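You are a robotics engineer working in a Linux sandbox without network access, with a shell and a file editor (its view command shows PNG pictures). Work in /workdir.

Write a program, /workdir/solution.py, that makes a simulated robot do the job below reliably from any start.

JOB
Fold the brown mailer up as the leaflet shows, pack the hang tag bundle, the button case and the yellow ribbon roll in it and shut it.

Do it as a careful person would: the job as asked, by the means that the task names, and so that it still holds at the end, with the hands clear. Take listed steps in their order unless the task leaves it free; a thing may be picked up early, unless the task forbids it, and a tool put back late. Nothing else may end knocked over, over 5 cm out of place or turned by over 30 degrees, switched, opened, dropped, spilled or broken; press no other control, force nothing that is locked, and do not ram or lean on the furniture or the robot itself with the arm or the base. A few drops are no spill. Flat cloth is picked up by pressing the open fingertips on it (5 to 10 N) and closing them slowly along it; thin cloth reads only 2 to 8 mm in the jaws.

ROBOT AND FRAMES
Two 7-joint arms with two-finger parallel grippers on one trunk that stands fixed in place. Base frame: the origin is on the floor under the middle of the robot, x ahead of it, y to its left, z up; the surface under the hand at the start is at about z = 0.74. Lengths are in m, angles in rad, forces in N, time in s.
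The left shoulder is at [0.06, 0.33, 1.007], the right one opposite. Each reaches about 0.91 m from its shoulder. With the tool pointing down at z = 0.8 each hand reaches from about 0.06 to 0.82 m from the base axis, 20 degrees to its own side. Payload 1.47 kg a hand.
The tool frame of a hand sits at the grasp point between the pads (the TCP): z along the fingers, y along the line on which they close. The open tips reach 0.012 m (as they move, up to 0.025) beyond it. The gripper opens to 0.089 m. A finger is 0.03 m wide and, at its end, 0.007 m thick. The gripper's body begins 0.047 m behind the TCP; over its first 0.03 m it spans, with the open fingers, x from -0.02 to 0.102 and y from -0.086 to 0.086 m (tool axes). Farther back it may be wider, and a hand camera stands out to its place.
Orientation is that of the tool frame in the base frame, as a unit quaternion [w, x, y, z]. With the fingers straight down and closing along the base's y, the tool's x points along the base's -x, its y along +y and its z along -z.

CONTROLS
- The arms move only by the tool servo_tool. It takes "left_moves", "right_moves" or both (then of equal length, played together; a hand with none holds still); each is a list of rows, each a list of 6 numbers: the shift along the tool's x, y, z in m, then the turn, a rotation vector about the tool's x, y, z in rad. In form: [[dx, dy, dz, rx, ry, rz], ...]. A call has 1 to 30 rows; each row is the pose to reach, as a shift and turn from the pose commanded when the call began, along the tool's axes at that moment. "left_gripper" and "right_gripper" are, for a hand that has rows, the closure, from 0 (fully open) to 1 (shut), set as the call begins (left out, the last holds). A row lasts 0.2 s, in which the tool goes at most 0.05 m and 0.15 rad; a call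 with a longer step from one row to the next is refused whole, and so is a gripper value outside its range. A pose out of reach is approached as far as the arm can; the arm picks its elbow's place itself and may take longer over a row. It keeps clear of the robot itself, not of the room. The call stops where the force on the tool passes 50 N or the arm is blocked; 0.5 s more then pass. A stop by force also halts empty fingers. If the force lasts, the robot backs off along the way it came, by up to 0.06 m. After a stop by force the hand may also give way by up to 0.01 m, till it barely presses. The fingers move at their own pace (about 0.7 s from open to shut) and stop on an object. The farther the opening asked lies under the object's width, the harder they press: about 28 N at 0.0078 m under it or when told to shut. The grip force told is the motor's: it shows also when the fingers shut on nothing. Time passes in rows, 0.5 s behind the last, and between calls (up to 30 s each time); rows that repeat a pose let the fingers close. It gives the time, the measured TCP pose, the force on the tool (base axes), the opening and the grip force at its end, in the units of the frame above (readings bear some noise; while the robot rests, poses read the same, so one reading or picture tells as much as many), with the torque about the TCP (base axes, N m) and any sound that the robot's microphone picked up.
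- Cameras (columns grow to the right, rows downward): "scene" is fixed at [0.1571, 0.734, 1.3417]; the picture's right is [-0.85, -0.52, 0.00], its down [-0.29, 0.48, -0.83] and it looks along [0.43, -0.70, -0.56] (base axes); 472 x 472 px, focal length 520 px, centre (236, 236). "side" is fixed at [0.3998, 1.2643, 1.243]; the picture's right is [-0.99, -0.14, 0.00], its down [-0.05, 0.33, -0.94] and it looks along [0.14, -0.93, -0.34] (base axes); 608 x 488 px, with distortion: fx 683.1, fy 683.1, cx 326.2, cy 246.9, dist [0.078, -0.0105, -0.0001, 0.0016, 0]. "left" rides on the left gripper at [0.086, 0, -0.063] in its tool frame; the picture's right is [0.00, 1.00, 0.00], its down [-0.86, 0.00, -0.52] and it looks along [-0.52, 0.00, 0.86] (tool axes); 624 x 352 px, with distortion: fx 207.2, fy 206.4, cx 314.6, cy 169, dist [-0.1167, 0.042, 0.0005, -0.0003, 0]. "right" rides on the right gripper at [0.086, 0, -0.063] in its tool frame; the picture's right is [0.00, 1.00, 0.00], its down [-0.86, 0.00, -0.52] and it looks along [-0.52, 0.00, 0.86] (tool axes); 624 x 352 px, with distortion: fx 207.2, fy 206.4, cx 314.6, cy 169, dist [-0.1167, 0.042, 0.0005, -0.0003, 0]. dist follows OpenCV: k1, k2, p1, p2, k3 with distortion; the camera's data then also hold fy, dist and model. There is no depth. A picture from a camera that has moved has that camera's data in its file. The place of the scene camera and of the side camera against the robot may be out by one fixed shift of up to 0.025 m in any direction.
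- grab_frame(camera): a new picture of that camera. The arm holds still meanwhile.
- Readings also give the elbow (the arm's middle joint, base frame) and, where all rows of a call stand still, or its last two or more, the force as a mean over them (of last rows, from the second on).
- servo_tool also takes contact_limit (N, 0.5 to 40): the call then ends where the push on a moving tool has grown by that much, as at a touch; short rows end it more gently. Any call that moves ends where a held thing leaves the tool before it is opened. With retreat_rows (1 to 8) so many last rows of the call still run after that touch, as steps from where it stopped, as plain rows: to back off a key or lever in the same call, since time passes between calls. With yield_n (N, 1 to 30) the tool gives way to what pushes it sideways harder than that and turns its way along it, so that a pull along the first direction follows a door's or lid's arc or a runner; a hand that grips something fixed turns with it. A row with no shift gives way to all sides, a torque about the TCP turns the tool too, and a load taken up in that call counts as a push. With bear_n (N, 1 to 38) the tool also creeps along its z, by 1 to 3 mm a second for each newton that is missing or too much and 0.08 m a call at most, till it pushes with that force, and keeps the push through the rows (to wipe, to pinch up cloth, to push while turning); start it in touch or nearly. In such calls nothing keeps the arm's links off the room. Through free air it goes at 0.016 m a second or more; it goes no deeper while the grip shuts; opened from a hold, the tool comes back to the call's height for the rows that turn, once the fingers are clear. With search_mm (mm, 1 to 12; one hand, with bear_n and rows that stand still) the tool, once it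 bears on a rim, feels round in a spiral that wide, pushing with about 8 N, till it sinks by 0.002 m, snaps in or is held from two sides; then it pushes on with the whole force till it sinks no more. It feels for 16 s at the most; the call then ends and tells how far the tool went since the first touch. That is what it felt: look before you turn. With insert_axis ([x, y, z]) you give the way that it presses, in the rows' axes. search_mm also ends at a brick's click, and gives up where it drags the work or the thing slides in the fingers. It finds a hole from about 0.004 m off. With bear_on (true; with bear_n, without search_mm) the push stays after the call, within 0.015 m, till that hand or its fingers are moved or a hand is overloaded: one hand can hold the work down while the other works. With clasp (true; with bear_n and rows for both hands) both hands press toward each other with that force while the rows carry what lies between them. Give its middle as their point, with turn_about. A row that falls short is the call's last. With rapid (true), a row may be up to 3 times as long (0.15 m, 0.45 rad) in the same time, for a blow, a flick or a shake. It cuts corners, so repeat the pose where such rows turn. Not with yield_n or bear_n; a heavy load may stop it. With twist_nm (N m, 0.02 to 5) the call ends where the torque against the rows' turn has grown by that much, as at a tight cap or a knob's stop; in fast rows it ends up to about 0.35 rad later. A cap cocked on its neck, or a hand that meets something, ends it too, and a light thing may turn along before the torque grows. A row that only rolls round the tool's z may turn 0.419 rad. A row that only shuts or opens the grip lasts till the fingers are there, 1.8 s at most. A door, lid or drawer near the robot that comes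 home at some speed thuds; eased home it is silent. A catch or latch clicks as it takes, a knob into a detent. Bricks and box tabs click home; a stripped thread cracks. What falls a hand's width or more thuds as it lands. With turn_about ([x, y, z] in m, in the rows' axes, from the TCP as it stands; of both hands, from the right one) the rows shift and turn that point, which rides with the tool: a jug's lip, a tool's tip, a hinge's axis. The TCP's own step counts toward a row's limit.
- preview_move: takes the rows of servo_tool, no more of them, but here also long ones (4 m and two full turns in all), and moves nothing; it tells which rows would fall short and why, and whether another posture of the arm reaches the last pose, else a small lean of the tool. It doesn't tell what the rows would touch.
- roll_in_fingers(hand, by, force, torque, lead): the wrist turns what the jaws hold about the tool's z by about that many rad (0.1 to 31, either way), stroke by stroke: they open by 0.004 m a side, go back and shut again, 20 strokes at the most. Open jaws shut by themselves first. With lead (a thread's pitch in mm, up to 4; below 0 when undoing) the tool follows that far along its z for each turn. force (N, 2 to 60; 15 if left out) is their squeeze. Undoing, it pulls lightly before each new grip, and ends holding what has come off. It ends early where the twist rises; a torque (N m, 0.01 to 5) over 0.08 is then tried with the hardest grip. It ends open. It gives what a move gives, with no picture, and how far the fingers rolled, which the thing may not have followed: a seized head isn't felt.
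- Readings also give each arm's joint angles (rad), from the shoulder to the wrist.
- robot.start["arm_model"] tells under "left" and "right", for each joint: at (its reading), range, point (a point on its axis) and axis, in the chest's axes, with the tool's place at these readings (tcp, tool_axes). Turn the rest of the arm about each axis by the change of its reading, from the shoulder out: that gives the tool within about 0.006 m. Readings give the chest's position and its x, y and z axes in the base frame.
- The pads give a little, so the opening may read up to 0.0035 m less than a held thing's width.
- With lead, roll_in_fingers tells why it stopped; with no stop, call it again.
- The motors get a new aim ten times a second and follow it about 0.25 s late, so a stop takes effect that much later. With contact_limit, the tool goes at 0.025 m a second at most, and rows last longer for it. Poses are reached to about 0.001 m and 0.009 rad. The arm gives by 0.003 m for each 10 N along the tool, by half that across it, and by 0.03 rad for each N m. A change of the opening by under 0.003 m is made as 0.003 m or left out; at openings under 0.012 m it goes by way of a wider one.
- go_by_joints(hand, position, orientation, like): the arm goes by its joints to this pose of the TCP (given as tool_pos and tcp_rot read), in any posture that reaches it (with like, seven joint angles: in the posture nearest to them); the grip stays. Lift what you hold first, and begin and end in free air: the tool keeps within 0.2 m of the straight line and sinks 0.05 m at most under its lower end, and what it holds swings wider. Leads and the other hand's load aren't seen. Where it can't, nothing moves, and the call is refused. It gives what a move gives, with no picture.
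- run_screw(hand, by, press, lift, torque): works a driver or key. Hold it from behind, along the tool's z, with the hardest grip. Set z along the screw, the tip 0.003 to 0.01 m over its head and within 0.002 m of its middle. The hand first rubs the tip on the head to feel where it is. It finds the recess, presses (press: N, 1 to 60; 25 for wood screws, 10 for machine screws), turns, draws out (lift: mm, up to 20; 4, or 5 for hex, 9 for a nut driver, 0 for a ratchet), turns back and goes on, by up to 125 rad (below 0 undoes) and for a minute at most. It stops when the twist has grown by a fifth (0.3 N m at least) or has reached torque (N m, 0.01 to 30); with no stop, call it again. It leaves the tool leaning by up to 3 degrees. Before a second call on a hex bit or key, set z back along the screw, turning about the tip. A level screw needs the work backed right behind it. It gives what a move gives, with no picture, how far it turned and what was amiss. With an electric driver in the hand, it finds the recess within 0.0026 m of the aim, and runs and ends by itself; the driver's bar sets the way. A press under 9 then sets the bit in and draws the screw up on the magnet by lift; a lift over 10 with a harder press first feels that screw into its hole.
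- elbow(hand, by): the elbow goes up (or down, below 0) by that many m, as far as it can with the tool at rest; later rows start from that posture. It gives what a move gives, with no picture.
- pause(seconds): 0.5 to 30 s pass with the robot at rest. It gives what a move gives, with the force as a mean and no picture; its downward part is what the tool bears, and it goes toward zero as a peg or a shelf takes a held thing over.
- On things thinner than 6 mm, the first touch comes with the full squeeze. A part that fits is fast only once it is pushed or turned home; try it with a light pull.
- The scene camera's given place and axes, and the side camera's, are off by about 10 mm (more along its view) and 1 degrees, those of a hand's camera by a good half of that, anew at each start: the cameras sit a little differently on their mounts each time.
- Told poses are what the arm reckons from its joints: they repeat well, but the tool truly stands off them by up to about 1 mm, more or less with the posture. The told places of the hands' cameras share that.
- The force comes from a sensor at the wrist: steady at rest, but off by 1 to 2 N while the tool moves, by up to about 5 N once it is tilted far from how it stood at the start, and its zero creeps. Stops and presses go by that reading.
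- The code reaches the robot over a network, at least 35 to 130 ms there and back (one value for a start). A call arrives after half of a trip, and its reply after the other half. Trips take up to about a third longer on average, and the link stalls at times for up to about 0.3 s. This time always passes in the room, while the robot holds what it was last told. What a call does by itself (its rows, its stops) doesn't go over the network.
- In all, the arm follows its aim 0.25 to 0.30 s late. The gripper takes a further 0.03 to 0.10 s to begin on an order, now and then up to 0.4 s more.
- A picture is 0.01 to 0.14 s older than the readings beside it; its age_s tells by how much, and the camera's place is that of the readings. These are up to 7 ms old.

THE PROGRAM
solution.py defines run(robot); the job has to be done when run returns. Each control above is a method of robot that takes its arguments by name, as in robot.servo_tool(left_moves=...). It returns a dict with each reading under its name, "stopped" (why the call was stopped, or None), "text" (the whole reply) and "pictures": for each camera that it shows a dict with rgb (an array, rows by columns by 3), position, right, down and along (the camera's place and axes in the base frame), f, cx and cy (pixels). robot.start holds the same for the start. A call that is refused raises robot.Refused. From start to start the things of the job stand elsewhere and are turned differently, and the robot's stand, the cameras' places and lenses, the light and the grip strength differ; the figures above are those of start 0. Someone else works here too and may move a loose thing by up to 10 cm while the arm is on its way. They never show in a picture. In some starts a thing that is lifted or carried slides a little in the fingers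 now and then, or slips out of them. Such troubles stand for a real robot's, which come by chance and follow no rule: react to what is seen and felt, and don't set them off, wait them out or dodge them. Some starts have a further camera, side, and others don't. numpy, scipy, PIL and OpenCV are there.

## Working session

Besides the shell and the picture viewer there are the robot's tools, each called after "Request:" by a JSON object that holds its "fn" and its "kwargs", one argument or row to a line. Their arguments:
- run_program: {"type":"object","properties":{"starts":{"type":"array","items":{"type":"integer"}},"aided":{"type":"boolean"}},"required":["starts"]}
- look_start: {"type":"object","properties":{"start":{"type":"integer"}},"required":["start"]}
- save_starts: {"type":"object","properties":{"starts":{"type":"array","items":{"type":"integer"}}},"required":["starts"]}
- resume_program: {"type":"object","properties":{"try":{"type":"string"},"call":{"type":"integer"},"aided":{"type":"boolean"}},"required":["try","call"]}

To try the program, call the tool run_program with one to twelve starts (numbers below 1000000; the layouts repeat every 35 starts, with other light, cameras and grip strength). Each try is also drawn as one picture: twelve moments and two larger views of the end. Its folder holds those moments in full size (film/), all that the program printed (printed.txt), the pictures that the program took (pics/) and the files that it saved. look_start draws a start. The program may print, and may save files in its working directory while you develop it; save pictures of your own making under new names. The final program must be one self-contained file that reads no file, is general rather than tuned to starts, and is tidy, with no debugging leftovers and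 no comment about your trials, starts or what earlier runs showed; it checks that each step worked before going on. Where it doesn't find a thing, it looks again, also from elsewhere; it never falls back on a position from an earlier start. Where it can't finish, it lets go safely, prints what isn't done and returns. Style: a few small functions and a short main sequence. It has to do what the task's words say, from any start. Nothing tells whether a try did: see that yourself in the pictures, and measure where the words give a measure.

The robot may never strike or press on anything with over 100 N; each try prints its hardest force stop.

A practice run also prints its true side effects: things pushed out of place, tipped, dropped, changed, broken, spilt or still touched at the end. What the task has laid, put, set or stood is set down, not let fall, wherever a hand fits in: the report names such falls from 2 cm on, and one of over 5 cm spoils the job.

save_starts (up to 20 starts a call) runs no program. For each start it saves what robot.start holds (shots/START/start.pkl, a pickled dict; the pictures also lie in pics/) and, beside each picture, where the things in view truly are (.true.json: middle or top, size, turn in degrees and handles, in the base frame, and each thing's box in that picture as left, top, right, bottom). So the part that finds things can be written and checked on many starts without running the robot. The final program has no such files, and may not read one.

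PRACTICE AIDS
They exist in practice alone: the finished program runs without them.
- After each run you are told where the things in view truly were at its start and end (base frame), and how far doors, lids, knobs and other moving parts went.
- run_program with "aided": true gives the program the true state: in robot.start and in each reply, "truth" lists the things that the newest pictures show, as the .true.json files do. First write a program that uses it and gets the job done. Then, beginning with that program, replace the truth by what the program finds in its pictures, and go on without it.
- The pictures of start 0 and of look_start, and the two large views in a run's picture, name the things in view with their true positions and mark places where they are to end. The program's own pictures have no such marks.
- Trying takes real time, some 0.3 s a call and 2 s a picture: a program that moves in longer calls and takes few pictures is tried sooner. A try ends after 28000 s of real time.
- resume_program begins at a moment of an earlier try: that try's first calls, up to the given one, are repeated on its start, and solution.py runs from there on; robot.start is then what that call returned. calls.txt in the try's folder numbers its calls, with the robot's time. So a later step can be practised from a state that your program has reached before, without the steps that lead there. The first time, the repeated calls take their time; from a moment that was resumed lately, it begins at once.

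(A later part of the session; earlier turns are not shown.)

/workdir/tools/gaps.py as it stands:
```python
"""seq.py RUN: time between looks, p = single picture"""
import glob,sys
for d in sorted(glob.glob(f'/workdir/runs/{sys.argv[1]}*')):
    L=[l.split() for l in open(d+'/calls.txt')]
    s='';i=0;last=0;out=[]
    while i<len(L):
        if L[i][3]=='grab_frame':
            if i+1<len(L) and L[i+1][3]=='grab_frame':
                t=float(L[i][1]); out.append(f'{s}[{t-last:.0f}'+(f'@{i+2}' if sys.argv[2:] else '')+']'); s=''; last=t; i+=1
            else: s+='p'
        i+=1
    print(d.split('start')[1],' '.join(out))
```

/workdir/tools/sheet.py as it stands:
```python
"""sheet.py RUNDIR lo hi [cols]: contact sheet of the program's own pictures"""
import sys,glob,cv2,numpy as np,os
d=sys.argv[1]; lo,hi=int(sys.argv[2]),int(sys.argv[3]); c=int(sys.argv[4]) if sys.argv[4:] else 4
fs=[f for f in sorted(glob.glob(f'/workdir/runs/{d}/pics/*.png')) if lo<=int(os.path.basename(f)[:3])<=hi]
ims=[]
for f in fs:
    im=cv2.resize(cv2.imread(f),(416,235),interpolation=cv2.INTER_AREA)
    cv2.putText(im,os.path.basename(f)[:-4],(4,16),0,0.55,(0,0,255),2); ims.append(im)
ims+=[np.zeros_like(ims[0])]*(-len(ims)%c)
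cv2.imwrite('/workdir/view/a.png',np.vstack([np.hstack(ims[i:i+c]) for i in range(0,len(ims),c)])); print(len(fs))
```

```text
truly, parts that move: brown mailer left inner wall turns from 90 (shut) to 0 (open) degrees: 0 at the start, 0 to 109.8 on the way, 85.7 at the end; brown mailer left wall top turns from 90 (shut) to 0 (open) degrees: 0 at the start, -0.5 to 99.4 on the way, 93.7 at the end; brown mailer right front ear turns from 90 (shut) to 0 (open) degrees: -0 at the start, -4.7 to 151.6 on the way, 89.5 at the end; brown mailer left front ear turns from 90 (shut) to 0 (open) degrees: -0 at the start, -4.7 to 147.5 on the way, 89.5 at the end; brown mailer left outer wall turns from 90 (shut) to 0 (open) degrees: -0 at the start, -0.1 to 90.4 on the way, 89.6 at the end; brown mailer front wall turns from 90 (shut) to 0 (open) degrees: 0 at the start, 0 to 137 on the way, 89.2 at the end; brown mailer left back ear turns from 90 (shut) to 0 (open) degrees: 0 at the start, -1.2 to 147 on the way, 89.5 at the end; brown mailer right outer wall turns from 90 (shut) to 0 (open) degrees: -0 at the start, -0 to 90.5 on the way, 89.6 at the end
The mailer is folded, packed and shut.

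start 1138: the program ran to its end; ended at 998 s after 430 calls; force stops 0; side effects: none; picture: runs/070_start1138/film.png
truly, at the start (base frame, m): brown mailer middle [0.601, -0.012, 0.741], turned -37.0 degrees; hang tag bundle middle [0.527, -0.29, 0.748], turned -166.0 degrees; brown mailer inside top [0.603, -0.009, 0.743], turned -37.0 degrees; button case middle [0.551, 0.292, 0.748], turned 84.0 degrees; yellow ribbon roll middle [0.696, -0.279, 0.748], turned 89.0 degrees; brown mailer right front ear middle [0.639, -0.154, 0.741], turned to -0.0 degrees (shut 90.0, open 0.0); brown mailer left inner wall middle [0.446, 0.105, 0.741], turned to 0.0 degrees (shut 90.0, open 0.0); brown mailer left wall top middle [0.474, 0.084, 0.741], turned to 0.0 degrees (shut 90.0, open 0.0); brown mailer left outer wall middle [0.501, 0.063, 0.741], turned to -0.0 degrees (shut 90.0, open 0.0); brown mailer left front ear middle [0.454, -0.013, 0.741], turned to -0.0 degrees (shut 90.0, open 0.0); brown mailer front wall middle [0.546, -0.084, 0.741], turned to 0.0 degrees (shut 90.0, open 0.0); brown mailer left back ear middle [0.562, 0.129, 0.741], turned to 0.0 degrees (shut 90.0, open 0.0); brown mailer right wall top middle [0.728, -0.109, 0.741], turned to 0.0 degrees (shut 90.0, open 0.0); brown mailer right inner wall middle [0.755, -0.13, 0.741], turned to 0.0 degrees (shut 90.0, open 0.0); brown mailer right outer wall middle [0.7, -0.088, 0.741], turned to -0.0 degrees (shut 90.0, open 0.0); brown mailer left lid wing middle [0.626, 0.195, 0.741], turned to 0.0 degrees (shut 90.0, open 0.0)
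truly, at the end (base frame, m): brown mailer middle [0.514, 0.028, 0.741], turned -84.0 degrees; hang tag bundle middle [0.522, 0.031, 0.751], turned 7.0 degrees; brown mailer inside top [0.518, 0.029, 0.743], turned -84.0 degrees; button case middle [0.528, 0.031, 0.767], turned 7.0 degrees; yellow ribbon roll middle [0.518, 0.03, 0.784], turned -175.0 degrees; brown mailer right wall top middle [0.523, -0.061, 0.804], turned to 92.2 degrees (shut 90.0, open 0.0); brown mailer left wall top middle [0.505, 0.118, 0.804], turned to 94.8 degrees (shut 90.0, open 0.0); brown mailer right lid wing middle [0.523, -0.054, 0.779], turned to 89.0 degrees (shut 90.0, open 0.0); brown mailer left lid wing middle [0.506, 0.111, 0.779], turned to 88.0 degrees (shut 90.0, open 0.0); brown mailer lid middle [0.514, 0.028, 0.802], turned to 91.0 degrees (shut 90.0, open 0.0); brown mailer right outer wall middle [0.524, -0.065, 0.773], turned to 89.6 degrees (shut 90.0, open 0.0); brown mailer left outer wall middle [0.505, 0.121, 0.773], turned to 89.6 degrees (shut 90.0, open 0.0); brown mailer right inner wall middle [0.523, -0.058, 0.773], turned to 87.2 degrees (shut 90.0, open 0.0); brown mailer right front ear middle [0.49, -0.065, 0.772], turned to 89.5 degrees (shut 90.0, open 0.0); brown mailer left inner wall middle [0.505, 0.115, 0.773], turned to 85.4 degrees (shut 90.0, open 0.0); brown mailer left back ear middle [0.537, 0.121, 0.771], turned to 89.5 degrees (shut 90.0, open 0.0)
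truly, parts that move: brown mailer right front ear turns from 90 (shut) to 0 (open) degrees: -0 at the start, -3.4 to 153.2 on the way, 89.5 at the end; brown mailer left inner wall turns from 90 (shut) to 0 (open) degrees: 0 at the start, 0 to 108.2 on the way, 85.4 at the end; brown mailer left wall top turns from 90 (shut) to 0 (open) degrees: 0 at the start, -0.4 to 99.4 on the way, 94.8 at the end; brown mailer left outer wall turns from 90 (shut) to 0 (open) degrees: -0 at the start, -0 to 90.4 on the way, 89.6 at the end; brown mailer left front ear turns from 90 (shut) to 0 (open) degrees: -0 at the start, -3.4 to 146.8 on the way, 89.5 at the end; brown mailer front wall turns from 90 (shut) to 0 (open) degrees: 0 at the start, 0 to 136.2 on the way, 89.2 at the end; brown mailer left back ear turns from 90 (shut) to 0 (open) degrees: 0 at the start, -1.2 to 142.4 on the way, 89.5 at the end; brown mailer right wall top turns from 90 (shut) to 0 (open) degrees: 0 at the start, -0.6 to 94 on the way, 92.2 at the end
The mailer is folded, packed and shut.

start 1175: the program ran to its end; ended at 896 s after 394 calls; force stops 0; side effects: none; picture: runs/070_start1175/film.png
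truly, at the start (base frame, m): brown mailer middle [0.411, -0.049, 0.741], turned -81.0 degrees; hang tag bundle middle [0.566, -0.227, 0.748], turned -160.0 degrees; brown mailer inside top [0.415, -0.048, 0.743], turned -81.0 degrees; button case middle [0.542, 0.292, 0.748], turned -127.0 degrees; yellow ribbon roll middle [0.422, -0.402, 0.748], turned -149.0 degrees; brown mailer right inner wall middle [0.441, -0.241, 0.741], turned to 0.0 degrees (shut 90.0, open 0.0); brown mailer left back ear middle [0.481, 0.08, 0.741], turned to 0.0 degrees (shut 90.0, open 0.0); brown mailer right back ear middle [0.517, -0.15, 0.741], turned to 0.0 degrees (shut 90.0, open 0.0); brown mailer right wall top middle [0.436, -0.207, 0.741], turned to 0.0 degrees (shut 90.0, open 0.0); brown mailer left outer wall middle [0.392, 0.074, 0.741], turned to -0.0 degrees (shut 90.0, open 0.0); brown mailer left wall top middle [0.386, 0.109, 0.741], turned to 0.0 degrees (shut 90.0, open 0.0); brown mailer left inner wall middle [0.381, 0.143, 0.741], turned to 0.0 degrees (shut 90.0, open 0.0); brown mailer right lid wing middle [0.605, -0.125, 0.741], turned to 0.0 degrees (shut 90.0, open 0.0); brown mailer right outer wall middle [0.431, -0.173, 0.741], turned to -0.0 degrees (shut 90.0, open 0.0); brown mailer left lid wing middle [0.573, 0.083, 0.741], turned to 0.0 degrees (shut 90.0, open 0.0); brown mailer back wall middle [0.501, -0.035, 0.741], turned to -0.0 degrees (shut 90.0, open 0.0)
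truly, at the end (base frame, m): brown mailer middle [0.507, 0.02, 0.741], turned -88.0 degrees; hang tag bundle middle [0.517, 0.02, 0.751], turned 2.0 degrees; brown mailer inside top [0.511, 0.021, 0.743], turned -88.0 degrees; button case middle [0.52, 0.019, 0.767], turned -178.0 degrees; yellow ribbon roll middle [0.515, 0.02, 0.784], turned -62.0 degrees; brown mailer right wall top middle [0.51, -0.07, 0.804], turned to 93.2 degrees (shut 90.0, open 0.0); brown mailer left wall top middle [0.504, 0.111, 0.804], turned to 93.5 degrees (shut 90.0, open 0.0); brown mailer right lid wing middle [0.51, -0.062, 0.779], turned to 89.0 degrees (shut 90.0, open 0.0); brown mailer left lid wing middle [0.505, 0.103, 0.779], turned to 89.0 degrees (shut 90.0, open 0.0); brown mailer lid middle [0.507, 0.02, 0.802], turned to 91.1 degrees (shut 90.0, open 0.0); brown mailer right outer wall middle [0.51, -0.073, 0.773], turned to 89.6 degrees (shut 90.0, open 0.0); brown mailer right inner wall middle [0.51, -0.066, 0.773], turned to 86.2 degrees (shut 90.0, open 0.0); brown mailer left outer wall middle [0.504, 0.114, 0.773], turned to 89.6 degrees (shut 90.0, open 0.0); brown mailer right front ear middle [0.477, -0.071, 0.772], turned to 89.5 degrees (shut 90.0, open 0.0); brown mailer left inner wall middle [0.504, 0.107, 0.773], turned to 85.9 degrees (shut 90.0, open 0.0); brown mailer right back ear middle [0.542, -0.069, 0.771], turned to 89.5 degrees (shut 90.0, open 0.0)
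truly, parts that move: brown mailer right inner wall turns from 90 (shut) to 0 (open) degrees: 0 at the start, 0 to 109.7 on the way, 86.2 at the end; brown mailer left back ear turns from 90 (shut) to 0 (open) degrees: 0 at the start, -1.2 to 148.9 on the way, 89.5 at the end; brown mailer right back ear turns from 90 (shut) to 0 (open) degrees: 0 at the start, -4 to 146.7 on the way, 89.5 at the end; brown mailer right wall top turns from 90 (shut) to 0 (open) degrees: 0 at the start, -0.6 to 94.1 on the way, 93.2 at the end; brown mailer left outer wall turns from 90 (shut) to 0 (open) degrees: -0 at the start, -0.1 to 90.4 on the way, 89.6 at the end; brown mailer left wall top turns from 90 (shut) to 0 (open) degrees: 0 at the start, -0.5 to 99.3 on the way, 93.5 at the end; brown mailer left inner wall turns from 90 (shut) to 0 (open) degrees: 0 at the start, 0 to 108.2 on the way, 85.9 at the end; brown mailer right lid wing turns from 90 (shut) to 0 (open) degrees: 0 at the start, -0.5 to 92.2 on the way, 89 at the end
The mailer is folded, packed and shut.

start 1212: the program ran to its end; ended at 1022 s after 420 calls; force stops 0; side effects: none; picture: runs/070_start1212/film.png
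truly, at the start (base frame, m): brown mailer middle [0.602, 0.18, 0.741], turned 92.0 degrees; hang tag bundle middle [0.753, -0.192, 0.748], turned -112.0 degrees; brown mailer inside top [0.598, 0.18, 0.743], turned 92.0 degrees; button case middle [0.654, 0.511, 0.748], turned -49.0 degrees; yellow ribbon roll middle [0.566, -0.216, 0.748], turned -159.0 degrees; brown mailer right lid wing middle [0.418, 0.278, 0.741], turned to 0.0 degrees (shut 90.0, open 0.0); brown mailer right back ear middle [0.508, 0.292, 0.741], turned to 0.0 degrees (shut 90.0, open 0.0); brown mailer lid middle [0.423, 0.172, 0.741], turned to -0.0 degrees (shut 90.0, open 0.0); brown mailer back wall middle [0.512, 0.176, 0.741], turned to -0.0 degrees (shut 90.0, open 0.0); brown mailer tuck flap middle [0.338, 0.169, 0.741], turned to -0.0 degrees (shut 90.0, open 0.0); brown mailer right outer wall middle [0.597, 0.305, 0.741], turned to -0.0 degrees (shut 90.0, open 0.0); brown mailer right wall top middle [0.596, 0.34, 0.741], turned to 0.0 degrees (shut 90.0, open 0.0); brown mailer right inner wall middle [0.594, 0.374, 0.741], turned to 0.0 degrees (shut 90.0, open 0.0); brown mailer left lid wing middle [0.427, 0.067, 0.741], turned to 0.0 degrees (shut 90.0, open 0.0); brown mailer left back ear middle [0.518, 0.06, 0.741], turned to 0.0 degrees (shut 90.0, open 0.0); brown mailer right front ear middle [0.687, 0.3, 0.741], turned to -0.0 degrees (shut 90.0, open 0.0)
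truly, at the end (base frame, m): brown mailer middle [0.512, 0.025, 0.741], turned -92.0 degrees; hang tag bundle middle [0.521, 0.024, 0.751], turned -2.0 degrees; brown mailer inside top [0.516, 0.025, 0.743], turned -92.0 degrees; button case middle [0.52, 0.024, 0.767], turned 179.0 degrees; yellow ribbon roll middle [0.515, 0.024, 0.784], turned -70.0 degrees; brown mailer left wall top middle [0.515, 0.115, 0.804], turned to 94.8 degrees (shut 90.0, open 0.0); brown mailer right wall top middle [0.509, -0.065, 0.804], turned to 91.7 degrees (shut 90.0, open 0.0); brown mailer left lid wing middle [0.515, 0.107, 0.779], turned to 88.0 degrees (shut 90.0, open 0.0); brown mailer right lid wing middle [0.51, -0.058, 0.779], turned to 89.0 degrees (shut 90.0, open 0.0); brown mailer lid middle [0.512, 0.025, 0.802], turned to 90.8 degrees (shut 90.0, open 0.0); brown mailer left outer wall middle [0.515, 0.118, 0.773], turned to 89.6 degrees (shut 90.0, open 0.0); brown mailer right outer wall middle [0.509, -0.069, 0.773], turned to 89.6 degrees (shut 90.0, open 0.0); brown mailer left inner wall middle [0.515, 0.112, 0.773], turned to 85.4 degrees (shut 90.0, open 0.0); brown mailer right inner wall middle [0.509, -0.062, 0.773], turned to 87.6 degrees (shut 90.0, open 0.0); brown mailer left front ear middle [0.482, 0.116, 0.772], turned to 89.5 degrees (shut 90.0, open 0.0); brown mailer left back ear middle [0.547, 0.114, 0.771], turned to 89.5 degrees (shut 90.0, open 0.0)
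truly, parts that move: brown mailer right lid wing turns from 90 (shut) to 0 (open) degrees: 0 at the start, -0.3 to 92.9 on the way, 89 at the end; brown mailer right back ear turns from 90 (shut) to 0 (open) degrees: 0 at the start, -3.8 to 146.6 on the way, 89.5 at the end; brown mailer lid turns from 90 (shut) to 0 (open) degrees: -0 at the start, -14 to 90.8 on the way, 90.8 at the end; brown mailer back wall turns from 90 (shut) to 0 (open) degrees: -0 at the start, -0.8 to 91.4 on the way, 91.2 at the end; brown mailer tuck flap turns from 90 (shut) to 0 (open) degrees: -0 at the start, -0.3 to 114.2 on the way, 88.8 at the end; brown mailer right outer wall turns from 90 (shut) to 0 (open) degrees: -0 at the start, -0 to 90.4 on the way, 89.6 at the end; brown mailer right wall top turns from 90 (shut) to 0 (open) degrees: 0 at the start, -0.5 to 96.8 on the way, 91.7 at the end; brown mailer right inner wall turns from 90 (shut) to 0 (open) degrees: 0 at the start, 0 to 109.4 on the way, 87.6 at the end
The mailer is folded, packed and shut.

start 1249: the program ran to its end; ended at 949 s after 412 calls; force stops 0; side effects: none; picture: runs/070_start1249/film.png
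truly, at the start (base frame, m): brown mailer middle [0.471, 0.033, 0.741], turned -63.0 degrees; hang tag bundle middle [0.392, -0.304, 0.748], turned 55.0 degrees; brown mailer inside top [0.474, 0.035, 0.743], turned -63.0 degrees; button case middle [0.433, 0.349, 0.748], turned -38.0 degrees; yellow ribbon roll middle [0.621, -0.221, 0.748], turned 151.0 degrees; brown mailer left wall top middle [0.399, 0.176, 0.741], turned to 0.0 degrees (shut 90.0, open 0.0); brown mailer left outer wall middle [0.414, 0.144, 0.741], turned to -0.0 degrees (shut 90.0, open 0.0); brown mailer left inner wall middle [0.383, 0.206, 0.741], turned to 0.0 degrees (shut 90.0, open 0.0); brown mailer left back ear middle [0.498, 0.177, 0.741], turned to 0.0 degrees (shut 90.0, open 0.0); brown mailer left front ear middle [0.339, 0.096, 0.741], turned to -0.0 degrees (shut 90.0, open 0.0); brown mailer right front ear middle [0.444, -0.111, 0.741], turned to -0.0 degrees (shut 90.0, open 0.0); brown mailer left lid wing middle [0.584, 0.208, 0.741], turned to 0.0 degrees (shut 90.0, open 0.0); brown mailer back wall middle [0.552, 0.074, 0.741], turned to -0.0 degrees (shut 90.0, open 0.0); brown mailer front wall middle [0.39, -0.008, 0.741], turned to 0.0 degrees (shut 90.0, open 0.0); brown mailer right inner wall middle [0.558, -0.14, 0.741], turned to 0.0 degrees (shut 90.0, open 0.0); brown mailer right wall top middle [0.543, -0.11, 0.741], turned to 0.0 degrees (shut 90.0, open 0.0)
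truly, at the end (base frame, m): brown mailer middle [0.502, 0.024, 0.741], turned -89.0 degrees; hang tag bundle middle [0.5, 0.024, 0.751], turned -178.0 degrees; brown mailer inside top [0.506, 0.024, 0.743], turned -89.0 degrees; button case middle [0.508, 0.024, 0.767], turned -178.0 degrees; yellow ribbon roll middle [0.504, 0.024, 0.784], turned -117.0 degrees; brown mailer right wall top middle [0.503, -0.066, 0.804], turned to 92.1 degrees (shut 90.0, open 0.0); brown mailer left wall top middle [0.501, 0.114, 0.804], turned to 94.9 degrees (shut 90.0, open 0.0); brown mailer left lid wing middle [0.501, 0.107, 0.78], turned to 88.0 degrees (shut 90.0, open 0.0); brown mailer right lid wing middle [0.503, -0.058, 0.78], turned to 89.0 degrees (shut 90.0, open 0.0); brown mailer lid middle [0.502, 0.024, 0.803], turned to 90.2 degrees (shut 90.0, open 0.0); brown mailer left outer wall middle [0.501, 0.118, 0.773], turned to 89.6 degrees (shut 90.0, open 0.0); brown mailer right outer wall middle [0.503, -0.069, 0.773], turned to 89.6 degrees (shut 90.0, open 0.0); brown mailer right inner wall middle [0.503, -0.062, 0.773], turned to 87.3 degrees (shut 90.0, open 0.0); brown mailer left inner wall middle [0.501, 0.111, 0.773], turned to 85.4 degrees (shut 90.0, open 0.0); brown mailer right front ear middle [0.47, -0.066, 0.772], turned to 89.5 degrees (shut 90.0, open 0.0); brown mailer left front ear middle [0.468, 0.114, 0.772], turned to 89.5 degrees (shut 90.0, open 0.0)
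truly, parts that move: brown mailer left wall top turns from 90 (shut) to 0 (open) degrees: 0 at the start, -0.5 to 99.4 on the way, 94.9 at the end; brown mailer left outer wall turns from 90 (shut) to 0 (open) degrees: -0 at the start, -0.1 to 90.4 on the way, 89.6 at the end; brown mailer left inner wall turns from 90 (shut) to 0 (open) degrees: 0 at the start, 0 to 99.3 on the way, 85.4 at the end; brown mailer left back ear turns from 90 (shut) to 0 (open) degrees: 0 at the start, -1.2 to 147 on the way, 89.5 at the end; brown mailer left front ear turns from 90 (shut) to 0 (open) degrees: -0 at the start, -6.2 to 152.6 on the way, 89.5 at the end; brown mailer right front ear turns from 90 (shut) to 0 (open) degrees: -0 at the start, -6.2 to 146.2 on the way, 89.5 at the end; brown mailer left lid wing turns from 90 (shut) to 0 (open) degrees: 0 at the start, 0 to 93.9 on the way, 88 at the end; brown mailer back wall turns from 90 (shut) to 0 (open) degrees: -0 at the start, -0.7 to 91.8 on the way, 91.2 at the end
The mailer is folded, packed and shut.

start 1286: the program ran to its end; ended at 962 s after 409 calls; force stops 0; side effects: none; picture: runs/070_start1286/film.png
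truly, at the start (base frame, m): brown mailer middle [0.595, 0.131, 0.741], turned -81.0 degrees; hang tag bundle middle [0.807, -0.035, 0.748], turned 131.0 degrees; brown mailer inside top [0.599, 0.132, 0.743], turned -81.0 degrees; button case middle [0.539, 0.463, 0.748], turned -161.0 degrees; yellow ribbon roll middle [0.586, -0.235, 0.748], turned -123.0 degrees; brown mailer left front ear middle [0.489, 0.232, 0.741], turned to -0.0 degrees (shut 90.0, open 0.0); brown mailer left inner wall middle [0.564, 0.323, 0.741], turned to 0.0 degrees (shut 90.0, open 0.0); brown mailer left wall top middle [0.57, 0.289, 0.741], turned to 0.0 degrees (shut 90.0, open 0.0); brown mailer left outer wall middle [0.575, 0.255, 0.741], turned to -0.0 degrees (shut 90.0, open 0.0); brown mailer right front ear middle [0.526, 0.003, 0.741], turned to -0.0 degrees (shut 90.0, open 0.0); brown mailer front wall middle [0.506, 0.117, 0.741], turned to 0.0 degrees (shut 90.0, open 0.0); brown mailer left back ear middle [0.665, 0.26, 0.741], turned to 0.0 degrees (shut 90.0, open 0.0); brown mailer right wall top middle [0.621, -0.026, 0.741], turned to 0.0 degrees (shut 90.0, open 0.0); brown mailer right outer wall middle [0.615, 0.008, 0.741], turned to -0.0 degrees (shut 90.0, open 0.0); brown mailer right inner wall middle [0.626, -0.06, 0.741], turned to 0.0 degrees (shut 90.0, open 0.0); brown mailer back wall middle [0.685, 0.146, 0.741], turned to -0.0 degrees (shut 90.0, open 0.0)
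truly, at the end (base frame, m): brown mailer middle [0.501, 0.027, 0.741], turned -88.0 degrees; hang tag bundle middle [0.51, 0.03, 0.751], turned 3.0 degrees; brown mailer inside top [0.505, 0.027, 0.743], turned -88.0 degrees; button case middle [0.511, 0.029, 0.767], turned 3.0 degrees; yellow ribbon roll middle [0.501, 0.029, 0.784], turned -32.0 degrees; brown mailer right wall top middle [0.504, -0.063, 0.804], turned to 92.3 degrees (shut 90.0, open 0.0); brown mailer left wall top middle [0.498, 0.117, 0.804], turned to 93.7 degrees (shut 90.0, open 0.0); brown mailer right lid wing middle [0.504, -0.055, 0.78], turned to 89.0 degrees (shut 90.0, open 0.0); brown mailer left lid wing middle [0.499, 0.11, 0.78], turned to 89.0 degrees (shut 90.0, open 0.0); brown mailer lid middle [0.502, 0.027, 0.803], turned to 90.3 degrees (shut 90.0, open 0.0); brown mailer right outer wall middle [0.505, -0.066, 0.773], turned to 89.6 degrees (shut 90.0, open 0.0); brown mailer left outer wall middle [0.498, 0.121, 0.773], turned to 89.6 degrees (shut 90.0, open 0.0); brown mailer right inner wall middle [0.504, -0.059, 0.773], turned to 87.1 degrees (shut 90.0, open 0.0); brown mailer left inner wall middle [0.498, 0.114, 0.773], turned to 85.6 degrees (shut 90.0, open 0.0); brown mailer right front ear middle [0.471, -0.064, 0.772], turned to 89.5 degrees (shut 90.0, open 0.0); brown mailer right back ear middle [0.536, -0.062, 0.771], turned to 89.5 degrees (shut 90.0, open 0.0)
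truly, parts that move: brown mailer left front ear turns from 90 (shut) to 0 (open) degrees: -0 at the start, -4.8 to 147.6 on the way, 89.5 at the end; brown mailer left inner wall turns from 90 (shut) to 0 (open) degrees: 0 at the start, 0 to 110.5 on the way, 85.6 at the end; brown mailer left wall top turns from 90 (shut) to 0 (open) degrees: 0 at the start, -0.4 to 99.3 on the way, 93.7 at the end; brown mailer left outer wall turns from 90 (shut) to 0 (open) degrees: -0 at the start, -0 to 90.4 on the way, 89.6 at the end; brown mailer right front ear turns from 90 (shut) to 0 (open) degrees: -0 at the start, -4.8 to 148.2 on the way, 89.5 at the end; brown mailer front wall turns from 90 (shut) to 0 (open) degrees: 0 at the start, -0.3 to 137.1 on the way, 89.2 at the end; brown mailer left back ear turns from 90 (shut) to 0 (open) degrees: 0 at the start, -1.2 to 144 on the way, 89.5 at the end; brown mailer right wall top turns from 90 (shut) to 0 (open) degrees: 0 at the start, -0.5 to 94.1 on the way, 92.3 at the end
The mailer is folded, packed and shut.

start 1323: the program ran to its end; ended at 961 s after 404 calls; force stops 0; side effects: none; picture: runs/070_start1323/film.png
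truly, at the start (base frame, m): brown mailer middle [0.556, -0.072, 0.741], turned -45.0 degrees; hang tag bundle middle [0.487, -0.356, 0.748], turned 11.0 degrees; brown mailer inside top [0.559, -0.069, 0.743], turned -45.0 degrees; button case middle [0.468, 0.19, 0.748], turned -143.0 degrees; yellow ribbon roll middle [0.638, -0.352, 0.748], turned -34.0 degrees; brown mailer left inner wall middle [0.42, 0.066, 0.741], turned to 0.0 degrees (shut 90.0, open 0.0); brown mailer left wall top middle [0.444, 0.042, 0.741], turned to 0.0 degrees (shut 90.0, open 0.0); brown mailer left outer wall middle [0.468, 0.017, 0.741], turned to -0.0 degrees (shut 90.0, open 0.0); brown mailer left back ear middle [0.538, 0.073, 0.741], turned to 0.0 degrees (shut 90.0, open 0.0); brown mailer left front ear middle [0.411, -0.052, 0.741], turned to -0.0 degrees (shut 90.0, open 0.0); brown mailer left lid wing middle [0.61, 0.13, 0.741], turned to 0.0 degrees (shut 90.0, open 0.0); brown mailer back wall middle [0.621, -0.008, 0.741], turned to -0.0 degrees (shut 90.0, open 0.0); brown mailer front wall middle [0.492, -0.135, 0.741], turned to 0.0 degrees (shut 90.0, open 0.0); brown mailer right front ear middle [0.574, -0.217, 0.741], turned to -0.0 degrees (shut 90.0, open 0.0); brown mailer lid middle [0.684, 0.054, 0.741], turned to -0.0 degrees (shut 90.0, open 0.0); brown mailer tuck flap middle [0.745, 0.114, 0.741], turned to -0.0 degrees (shut 90.0, open 0.0)
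truly, at the end (base frame, m): brown mailer middle [0.513, 0.024, 0.741], turned -88.0 degrees; hang tag bundle middle [0.512, 0.025, 0.751], turned -178.0 degrees; brown mailer inside top [0.517, 0.024, 0.743], turned -88.0 degrees; button case middle [0.52, 0.024, 0.767], turned -178.0 degrees; yellow ribbon roll middle [0.518, 0.024, 0.784], turned 58.0 degrees; brown mailer left wall top middle [0.51, 0.114, 0.804], turned to 93.6 degrees (shut 90.0, open 0.0); brown mailer right wall top middle [0.516, -0.067, 0.804], turned to 93.5 degrees (shut 90.0, open 0.0); brown mailer left lid wing middle [0.51, 0.106, 0.78], turned to 89.0 degrees (shut 90.0, open 0.0); brown mailer right lid wing middle [0.516, -0.059, 0.78], turned to 89.0 degrees (shut 90.0, open 0.0); brown mailer lid middle [0.513, 0.024, 0.803], turned to 90.2 degrees (shut 90.0, open 0.0); brown mailer left outer wall middle [0.51, 0.117, 0.773], turned to 89.6 degrees (shut 90.0, open 0.0); brown mailer right outer wall middle [0.516, -0.07, 0.773], turned to 89.6 degrees (shut 90.0, open 0.0); brown mailer left inner wall middle [0.51, 0.11, 0.773], turned to 85.8 degrees (shut 90.0, open 0.0); brown mailer right inner wall middle [0.516, -0.063, 0.773], turned to 85.8 degrees (shut 90.0, open 0.0); brown mailer right front ear middle [0.483, -0.068, 0.772], turned to 89.5 degrees (shut 90.0, open 0.0); brown mailer left back ear middle [0.542, 0.115, 0.771], turned to 89.5 degrees (shut 90.0, open 0.0)
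truly, parts that move: brown mailer left inner wall turns from 90 (shut) to 0 (open) degrees: 0 at the start, 0 to 107.6 on the way, 85.8 at the end; brown mailer left wall top turns from 90 (shut) to 0 (open) degrees: 0 at the start, -0.4 to 99.5 on the way, 93.6 at the end; brown mailer left outer wall turns from 90 (shut) to 0 (open) degrees: -0 at the start, -0.2 to 90.4 on the way, 89.6 at the end; brown mailer left back ear turns from 90 (shut) to 0 (open) degrees: 0 at the start, -1.2 to 147.6 on the way, 89.5 at the end; brown mailer left front ear turns from 90 (shut) to 0 (open) degrees: -0 at the start, -4.7 to 147.6 on the way, 89.5 at the end; brown mailer left lid wing turns from 90 (shut) to 0 (open) degrees: 0 at the start, 0 to 90.2 on the way, 89 at the end; brown mailer back wall turns from 90 (shut) to 0 (open) degrees: -0 at the start, -0.8 to 91.3 on the way, 91.1 at the end; brown mailer front wall turns from 90 (shut) to 0 (open) degrees: 0 at the start, 0 to 137.1 on the way, 89.2 at the end
The mailer is folded, packed and shut.

start 1360: the program ran to its end; ended at 935 s after 406 calls; force stops 0; side effects: none; picture: runs/070_start1360/film.png
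truly, at the start (base frame, m): brown mailer middle [0.563, -0.113, 0.741], turned -69.0 degrees; hang tag bundle middle [0.449, -0.359, 0.748], turned -114.0 degrees; brown mailer inside top [0.567, -0.111, 0.743], turned -69.0 degrees; button case middle [0.568, 0.331, 0.748], turned -14.0 degrees; yellow ribbon roll middle [0.595, -0.448, 0.748], turned 97.0 degrees; brown mailer left front ear middle [0.439, -0.036, 0.741], turned to -0.0 degrees (shut 90.0, open 0.0); brown mailer left inner wall middle [0.495, 0.069, 0.741], turned to 0.0 degrees (shut 90.0, open 0.0); brown mailer left wall top middle [0.507, 0.037, 0.741], turned to 0.0 degrees (shut 90.0, open 0.0); brown mailer right front ear middle [0.52, -0.253, 0.741], turned to -0.0 degrees (shut 90.0, open 0.0); brown mailer front wall middle [0.478, -0.145, 0.741], turned to 0.0 degrees (shut 90.0, open 0.0); brown mailer left outer wall middle [0.519, 0.004, 0.741], turned to -0.0 degrees (shut 90.0, open 0.0); brown mailer right outer wall middle [0.607, -0.23, 0.741], turned to -0.0 degrees (shut 90.0, open 0.0); brown mailer left back ear middle [0.605, 0.027, 0.741], turned to 0.0 degrees (shut 90.0, open 0.0); brown mailer right wall top middle [0.619, -0.263, 0.741], turned to 0.0 degrees (shut 90.0, open 0.0); brown mailer right inner wall middle [0.631, -0.295, 0.741], turned to 0.0 degrees (shut 90.0, open 0.0); brown mailer back wall middle [0.648, -0.081, 0.741], turned to -0.0 degrees (shut 90.0, open 0.0)
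truly, at the end (base frame, m): brown mailer middle [0.559, -0.01, 0.742], turned -97.0 degrees; hang tag bundle middle [0.571, -0.007, 0.751], turned -10.0 degrees; brown mailer inside top [0.563, -0.01, 0.743], turned -97.0 degrees; button case middle [0.576, -0.006, 0.767], turned 172.0 degrees; yellow ribbon roll middle [0.587, -0.007, 0.784], turned -180.0 degrees; brown mailer tuck flap middle [0.556, -0.009, 0.917], turned to 66.9 degrees (shut 90.0, open 0.0); brown mailer right lid wing middle [0.587, -0.12, 0.86], turned to -0.0 degrees (shut 90.0, open 0.0); brown mailer left lid wing middle [0.611, 0.09, 0.859], turned to 4.9 degrees (shut 90.0, open 0.0); brown mailer lid middle [0.6, -0.015, 0.859], turned to 16.6 degrees (shut 90.0, open 0.0); brown mailer left wall top middle [0.57, 0.08, 0.804], turned to 94.9 degrees (shut 90.0, open 0.0); brown mailer right wall top middle [0.547, -0.099, 0.804], turned to 92.2 degrees (shut 90.0, open 0.0); brown mailer left outer wall middle [0.571, 0.083, 0.773], turned to 89.6 degrees (shut 90.0, open 0.0); brown mailer right outer wall middle [0.547, -0.103, 0.773], turned to 89.6 degrees (shut 90.0, open 0.0); brown mailer left inner wall middle [0.57, 0.076, 0.773], turned to 85.0 degrees (shut 90.0, open 0.0); brown mailer right inner wall middle [0.548, -0.096, 0.773], turned to 87.2 degrees (shut 90.0, open 0.0); brown mailer left front ear middle [0.538, 0.084, 0.772], turned to 89.5 degrees (shut 90.0, open 0.0)
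truly, parts that move: brown mailer left front ear turns from 90 (shut) to 0 (open) degrees: -0 at the start, -5 to 148.1 on the way, 89.5 at the end; brown mailer left inner wall turns from 90 (shut) to 0 (open) degrees: 0 at the start, 0 to 98.9 on the way, 85 at the end; brown mailer left wall top turns from 90 (shut) to 0 (open) degrees: 0 at the start, -0.4 to 99.6 on the way, 94.9 at the end; brown mailer right front ear turns from 90 (shut) to 0 (open) degrees: -0 at the start, -5 to 148.3 on the way, 89.5 at the end; brown mailer front wall turns from 90 (shut) to 0 (open) degrees: 0 at the start, 0 to 137.2 on the way, 89.8 at the end; brown mailer left outer wall turns from 90 (shut) to 0 (open) degrees: -0 at the start, -0.1 to 90.4 on the way, 89.6 at the end; brown mailer right outer wall turns from 90 (shut) to 0 (open) degrees: -0 at the start, -0 to 90.4 on the way, 89.6 at the end; brown mailer left back ear turns from 90 (shut) to 0 (open) degrees: 0 at the start, -1.3 to 148.9 on the way, 89.5 at the end
Gave up: the card is not in the fingers. Not done: fold the wings in; shut the lid.

start 1397: the program ran to its end; ended at 965 s after 409 calls; force stops 0; side effects: none; picture: runs/070_start1397/film.png
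truly, at the start (base frame, m): brown mailer middle [0.578, -0.11, 0.741], turned -106.0 degrees; hang tag bundle middle [0.726, -0.415, 0.748], turned -76.0 degrees; brown mailer inside top [0.582, -0.111, 0.743], turned -106.0 degrees; button case middle [0.648, 0.261, 0.748], turned 130.0 degrees; yellow ribbon roll middle [0.83, -0.357, 0.748], turned 139.0 degrees; brown mailer right front ear middle [0.46, -0.196, 0.741], turned to -0.0 degrees (shut 90.0, open 0.0); brown mailer right inner wall middle [0.523, -0.296, 0.741], turned to 0.0 degrees (shut 90.0, open 0.0); brown mailer right wall top middle [0.533, -0.263, 0.741], turned to 0.0 degrees (shut 90.0, open 0.0); brown mailer right outer wall middle [0.543, -0.229, 0.741], turned to -0.0 degrees (shut 90.0, open 0.0); brown mailer front wall middle [0.492, -0.084, 0.741], turned to 0.0 degrees (shut 90.0, open 0.0); brown mailer right back ear middle [0.631, -0.246, 0.741], turned to 0.0 degrees (shut 90.0, open 0.0); brown mailer left front ear middle [0.526, 0.027, 0.741], turned to -0.0 degrees (shut 90.0, open 0.0); brown mailer back wall middle [0.665, -0.135, 0.741], turned to -0.0 degrees (shut 90.0, open 0.0); brown mailer right lid wing middle [0.721, -0.262, 0.741], turned to 0.0 degrees (shut 90.0, open 0.0); brown mailer left outer wall middle [0.614, 0.01, 0.741], turned to -0.0 degrees (shut 90.0, open 0.0); brown mailer left wall top middle [0.624, 0.044, 0.741], turned to 0.0 degrees (shut 90.0, open 0.0)
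truly, at the end (base frame, m): brown mailer middle [0.566, 0.022, 0.741], turned -89.0 degrees; hang tag bundle middle [0.576, 0.023, 0.751], turned 2.0 degrees; brown mailer inside top [0.57, 0.022, 0.743], turned -89.0 degrees; button case middle [0.574, 0.021, 0.767], turned 1.0 degrees; yellow ribbon roll middle [0.568, 0.022, 0.784], turned -144.0 degrees; brown mailer right wall top middle [0.567, -0.068, 0.804], turned to 90.8 degrees (shut 90.0, open 0.0); brown mailer left wall top middle [0.565, 0.113, 0.804], turned to 94.9 degrees (shut 90.0, open 0.0); brown mailer right lid wing middle [0.567, -0.06, 0.779], turned to 89.0 degrees (shut 90.0, open 0.0); brown mailer left lid wing middle [0.565, 0.105, 0.779], turned to 88.0 degrees (shut 90.0, open 0.0); brown mailer lid middle [0.566, 0.022, 0.803], turned to 90.6 degrees (shut 90.0, open 0.0); brown mailer right outer wall middle [0.567, -0.071, 0.773], turned to 89.6 degrees (shut 90.0, open 0.0); brown mailer left outer wall middle [0.565, 0.116, 0.773], turned to 89.6 degrees (shut 90.0, open 0.0); brown mailer right inner wall middle [0.567, -0.064, 0.773], turned to 88.6 degrees (shut 90.0, open 0.0); brown mailer left inner wall middle [0.565, 0.109, 0.773], turned to 85.4 degrees (shut 90.0, open 0.0); brown mailer right front ear middle [0.533, -0.068, 0.772], turned to 89.5 degrees (shut 90.0, open 0.0); brown mailer left front ear middle [0.531, 0.112, 0.772], turned to 89.5 degrees (shut 90.0, open 0.0)
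truly, parts that move: brown mailer right front ear turns from 90 (shut) to 0 (open) degrees: -0 at the start, -3.4 to 149.2 on the way, 89.5 at the end; brown mailer right inner wall turns from 90 (shut) to 0 (open) degrees: 0 at the start, 0 to 109.5 on the way, 88.6 at the end; brown mailer right wall top turns from 90 (shut) to 0 (open) degrees: 0 at the start, -0.5 to 93.9 on the way, 90.8 at the end; brown mailer right outer wall turns from 90 (shut) to 0 (open) degrees: -0 at the start, -0.2 to 90.4 on the way, 89.6 at the end; brown mailer front wall turns from 90 (shut) to 0 (open) degrees: 0 at the start, -0.7 to 136.3 on the way, 89.2 at the end; brown mailer right back ear turns from 90 (shut) to 0 (open) degrees: 0 at the start, -3.9 to 146.4 on the way, 89.5 at the end; brown mailer left front ear turns from 90 (shut) to 0 (open) degrees: -0 at the start, -5.4 to 148.9 on the way, 89.5 at the end; brown mailer back wall turns from 90 (shut) to 0 (open) degrees: -0 at the start, -0.5 to 91.7 on the way, 91.2 at the end
The mailer is folded, packed and shut.

start 1434: the program ran to its end; ended at 947 s after 390 calls; force stops 0; side effects: none; picture: runs/070_start1434/film.png
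truly, at the start (base frame, m): brown mailer middle [0.488, 0.146, 0.741], turned -61.0 degrees; hang tag bundle middle [0.746, -0.066, 0.748], turned 4.0 degrees; brown mailer inside top [0.492, 0.148, 0.743], turned -61.0 degrees; button case middle [0.572, 0.506, 0.748], turned 13.0 degrees; yellow ribbon roll middle [0.589, -0.179, 0.748], turned -105.0 degrees; brown mailer right front ear middle [0.467, 0.001, 0.741], turned to -0.0 degrees (shut 90.0, open 0.0); brown mailer right inner wall middle [0.582, -0.024, 0.741], turned to 0.0 degrees (shut 90.0, open 0.0); brown mailer right wall top middle [0.566, 0.006, 0.741], turned to 0.0 degrees (shut 90.0, open 0.0); brown mailer right outer wall middle [0.549, 0.036, 0.741], turned to -0.0 degrees (shut 90.0, open 0.0); brown mailer front wall middle [0.409, 0.102, 0.741], turned to 0.0 degrees (shut 90.0, open 0.0); brown mailer left outer wall middle [0.428, 0.255, 0.741], turned to -0.0 degrees (shut 90.0, open 0.0); brown mailer left wall top middle [0.411, 0.286, 0.741], turned to 0.0 degrees (shut 90.0, open 0.0); brown mailer left front ear middle [0.354, 0.204, 0.741], turned to -0.0 degrees (shut 90.0, open 0.0); brown mailer left inner wall middle [0.394, 0.316, 0.741], turned to 0.0 degrees (shut 90.0, open 0.0); brown mailer right back ear middle [0.623, 0.087, 0.741], turned to 0.0 degrees (shut 90.0, open 0.0); brown mailer left back ear middle [0.51, 0.291, 0.741], turned to 0.0 degrees (shut 90.0, open 0.0)
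truly, at the end (base frame, m): brown mailer middle [0.522, 0.022, 0.741], turned -91.0 degrees; hang tag bundle middle [0.523, 0.023, 0.751], turned 179.0 degrees; brown mailer inside top [0.526, 0.022, 0.743], turned -91.0 degrees; button case middle [0.535, 0.022, 0.767], turned 179.0 degrees; yellow ribbon roll middle [0.526, 0.024, 0.784], turned -16.0 degrees; brown mailer left wall top middle [0.523, 0.112, 0.804], turned to 94.9 degrees (shut 90.0, open 0.0); brown mailer right wall top middle [0.52, -0.068, 0.804], turned to 94.3 degrees (shut 90.0, open 0.0); brown mailer left lid wing middle [0.523, 0.105, 0.78], turned to 88.0 degrees (shut 90.0, open 0.0); brown mailer right lid wing middle [0.52, -0.06, 0.78], turned to 88.4 degrees (shut 90.0, open 0.0); brown mailer lid middle [0.522, 0.022, 0.803], turned to 90.0 degrees (shut 90.0, open 0.0); brown mailer left outer wall middle [0.523, 0.116, 0.773], turned to 89.6 degrees (shut 90.0, open 0.0); brown mailer right outer wall middle [0.52, -0.071, 0.773], turned to 89.6 degrees (shut 90.0, open 0.0); brown mailer left inner wall middle [0.523, 0.109, 0.773], turned to 85.5 degrees (shut 90.0, open 0.0); brown mailer right inner wall middle [0.52, -0.064, 0.773], turned to 85.7 degrees (shut 90.0, open 0.0); brown mailer left front ear middle [0.49, 0.113, 0.772], turned to 89.5 degrees (shut 90.0, open 0.0); brown mailer right front ear middle [0.487, -0.067, 0.772], turned to 89.5 degrees (shut 90.0, open 0.0)
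truly, parts that move: brown mailer right front ear turns from 90 (shut) to 0 (open) degrees: -0 at the start, -5.3 to 146.1 on the way, 89.5 at the end; brown mailer right inner wall turns from 90 (shut) to 0 (open) degrees: 0 at the start, 0 to 108.6 on the way, 85.7 at the end; brown mailer right wall top turns from 90 (shut) to 0 (open) degrees: 0 at the start, -0.5 to 94.9 on the way, 94.3 at the end; brown mailer right outer wall turns from 90 (shut) to 0 (open) degrees: -0 at the start, -0 to 90.4 on the way, 89.6 at the end; brown mailer front wall turns from 90 (shut) to 0 (open) degrees: 0 at the start, 0 to 137.4 on the way, 89.2 at the end; brown mailer left outer wall turns from 90 (shut) to 0 (open) degrees: -0 at the start, -0.1 to 90.4 on the way, 89.6 at the end; brown mailer left wall top turns from 90 (shut) to 0 (open) degrees: 0 at the start, -0.5 to 99.3 on the way, 94.9 at the end; brown mailer left front ear turns from 90 (shut) to 0 (open) degrees: -0 at the start, -5.3 to 151.5 on the way, 89.5 at the end
The mailer is folded, packed and shut.
```

```bash
cd /workdir; cp -r parts parts_070; python3 tools/gaps.py 070; tail -75 runs/070_start1360/calls.txt | tr '\n' ';'; ls runs/070_start1360/pics | grep png | tail -22 | tr '\n' ' '; python3 tools/sheet.py 070_start1360 365 999
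```

```text
1002 [4] [13] pppppp[77] [28] [33] [31] [36] [43] [44] [48] [16] [61] [59] [91] [36] [80] pp[46] pp[48] pp[46] [6] [40] [81] [52]
1101 [3] [12] ppppppp[55] [27] [35] [41] [45] [48] [17] [62] [61] [88] [33] [78] pp[47] pp[44] pp[44] [6] [38] [79] [54]
1138 [4] [11] pppppppppppp[127] [32] [35] [42] [44] [48] [16] [61] [64] [88] [35] [80] pp[46] pp[44] pp[47] [4] [40] [79] [53]
1175 [4] [14] pppppp[66] [24] [34] [40] [42] [46] [16] [61] [62] [84] [35] [75] pp[43] pp[42] pp[40] [3] [38] [77] [50]
1212 [3] [12] pppppp[77] [28] [33] [31] [36] [42] [45] [49] [17] [63] [63] [91] [35] [82] pp[44] pp[46] pp[44] [5] [40] [80] [55]
1249 [3] [14] ppppppppp[96] [25] [34] [41] [46] [48] [17] [59] [58] [87] [33] [82] pp[42] pp[45] pp[44] [6] [39] [79] [51]
1286 [8] [12] pppppp[77] [27] [20] [36] [41] [44] [48] [16] [62] [61] [87] [35] [77] pp[45] pp[45] pp[45] [5] [40] [79] [53]
1323 [3] [11] ppppppppp[98] [30] [35] [44] [46] [48] [17] [60] [62] [89] [33] [79] pp[45] pp[44] pp[45] [4] [38] [80] [52]
1360 [4] [14] pppppppp[78] [27] [35] [42] [43] [48] [17] [61] [63] [111] [35] [79] pp[44] pp[45] pp[49] [6] [40] [19] [48] [19]
1397 [4] [12] pppppppp[88] [30] [21] [36] [44] [44] [47] [16] [62] [59] [87] [35] [80] pp[45] pp[44] pp[43] [4] [36] [79] [52]
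1434 [3] [15] pppppp[71] [27] [37] [42] [45] [48] [18] [62] [60] [86] [34] [83] pp[44] pp[48] pp[45] [4] [38] [81] [55]
909 [9] [15] pppppp[73] [26] [36] [43] [44] [49] [17] [62] [62] [87] [34] [82] pp[25] ppp[20] ppp[49] pp[46] pp[44] [4] [38] [82] [53]
331 757.8 s servo_tool;332 757.9 s grab_frame;333 760.3 s servo_tool;334 762.3 s servo_tool;335 763.5 s servo_tool;336 766.3 s servo_tool;337 770.2 s servo_tool;338 771.3 s servo_tool;339 774.3 s servo_tool;340 776.2 s servo_tool;341 780.2 s servo_tool;342 785.1 s servo_tool;343 788.7 s servo_tool;344 790.6 s go_by_joints;345 792.0 s go_by_joints;346 793.9 s servo_tool;347 794.0 s grab_frame;348 794.2 s grab_frame;349 798.1 s servo_tool;350 800.0 s go_by_joints;351 800.1 s grab_frame;352 800.2 s grab_frame;353 806.2 s servo_tool;354 808.0 s servo_tool;355 810.0 s servo_tool;356 814.8 s servo_tool;357 819.4 s servo_tool;358 822.7 s servo_tool;359 825.1 s servo_tool;360 827.0 s servo_tool;361 828.4 s servo_tool;362 829.5 s servo_tool;363 832.3 s servo_tool;364 834.2 s go_by_joints;365 837.7 s go_by_joints;366 839.7 s servo_tool;367 839.8 s grab_frame;368 840.0 s grab_frame;369 847.2 s go_by_joints;370 848.9 s servo_tool;371 853.8 s servo_tool;372 856.9 s servo_tool;373 859.1 s go_by_joints;374 859.2 s grab_frame;375 859.3 s grab_frame;376 866.1 s go_by_joints;377 871.1 s go_by_joints;378 872.3 s servo_tool;379 873.5 s elbow;380 874.6 s elbow;381 875.8 s elbow;382 876.9 s elbow;383 881.6 s servo_tool;384 883.8 s servo_tool;385 886.0 s servo_tool;386 888.9 s servo_tool;387 891.5 s servo_tool;388 896.3 s servo_tool;389 899.5 s servo_tool;390 902.3 s go_by_joints;391 905.1 s go_by_joints;392 907.4 s servo_tool;393 907.5 s grab_frame;394 907.6 s grab_frame;395 914.2 s servo_tool;396 915.9 s servo_tool;397 917.9 s servo_tool;398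 919.8 s servo_tool;399 921.6 s servo_tool;400 924.4 s servo_tool;401 926.6 s servo_tool;402 926.8 s grab_frame;403 926.9 s grab_frame;404 932.9 s servo_tool;405 934.9 s servo_tool;334_right.png 336_right.png 351_left.png 352_right.png 355_left.png 357_left.png 373_left.png 374_right.png 378_right.png 380_right.png 396_left.png 397_right.png 400_left.png 401_right.png 417_left.png 418_right.png 425_left.png 426_right.png 445_left.png 446_right.png 454_left.png 455_right.png 16
```

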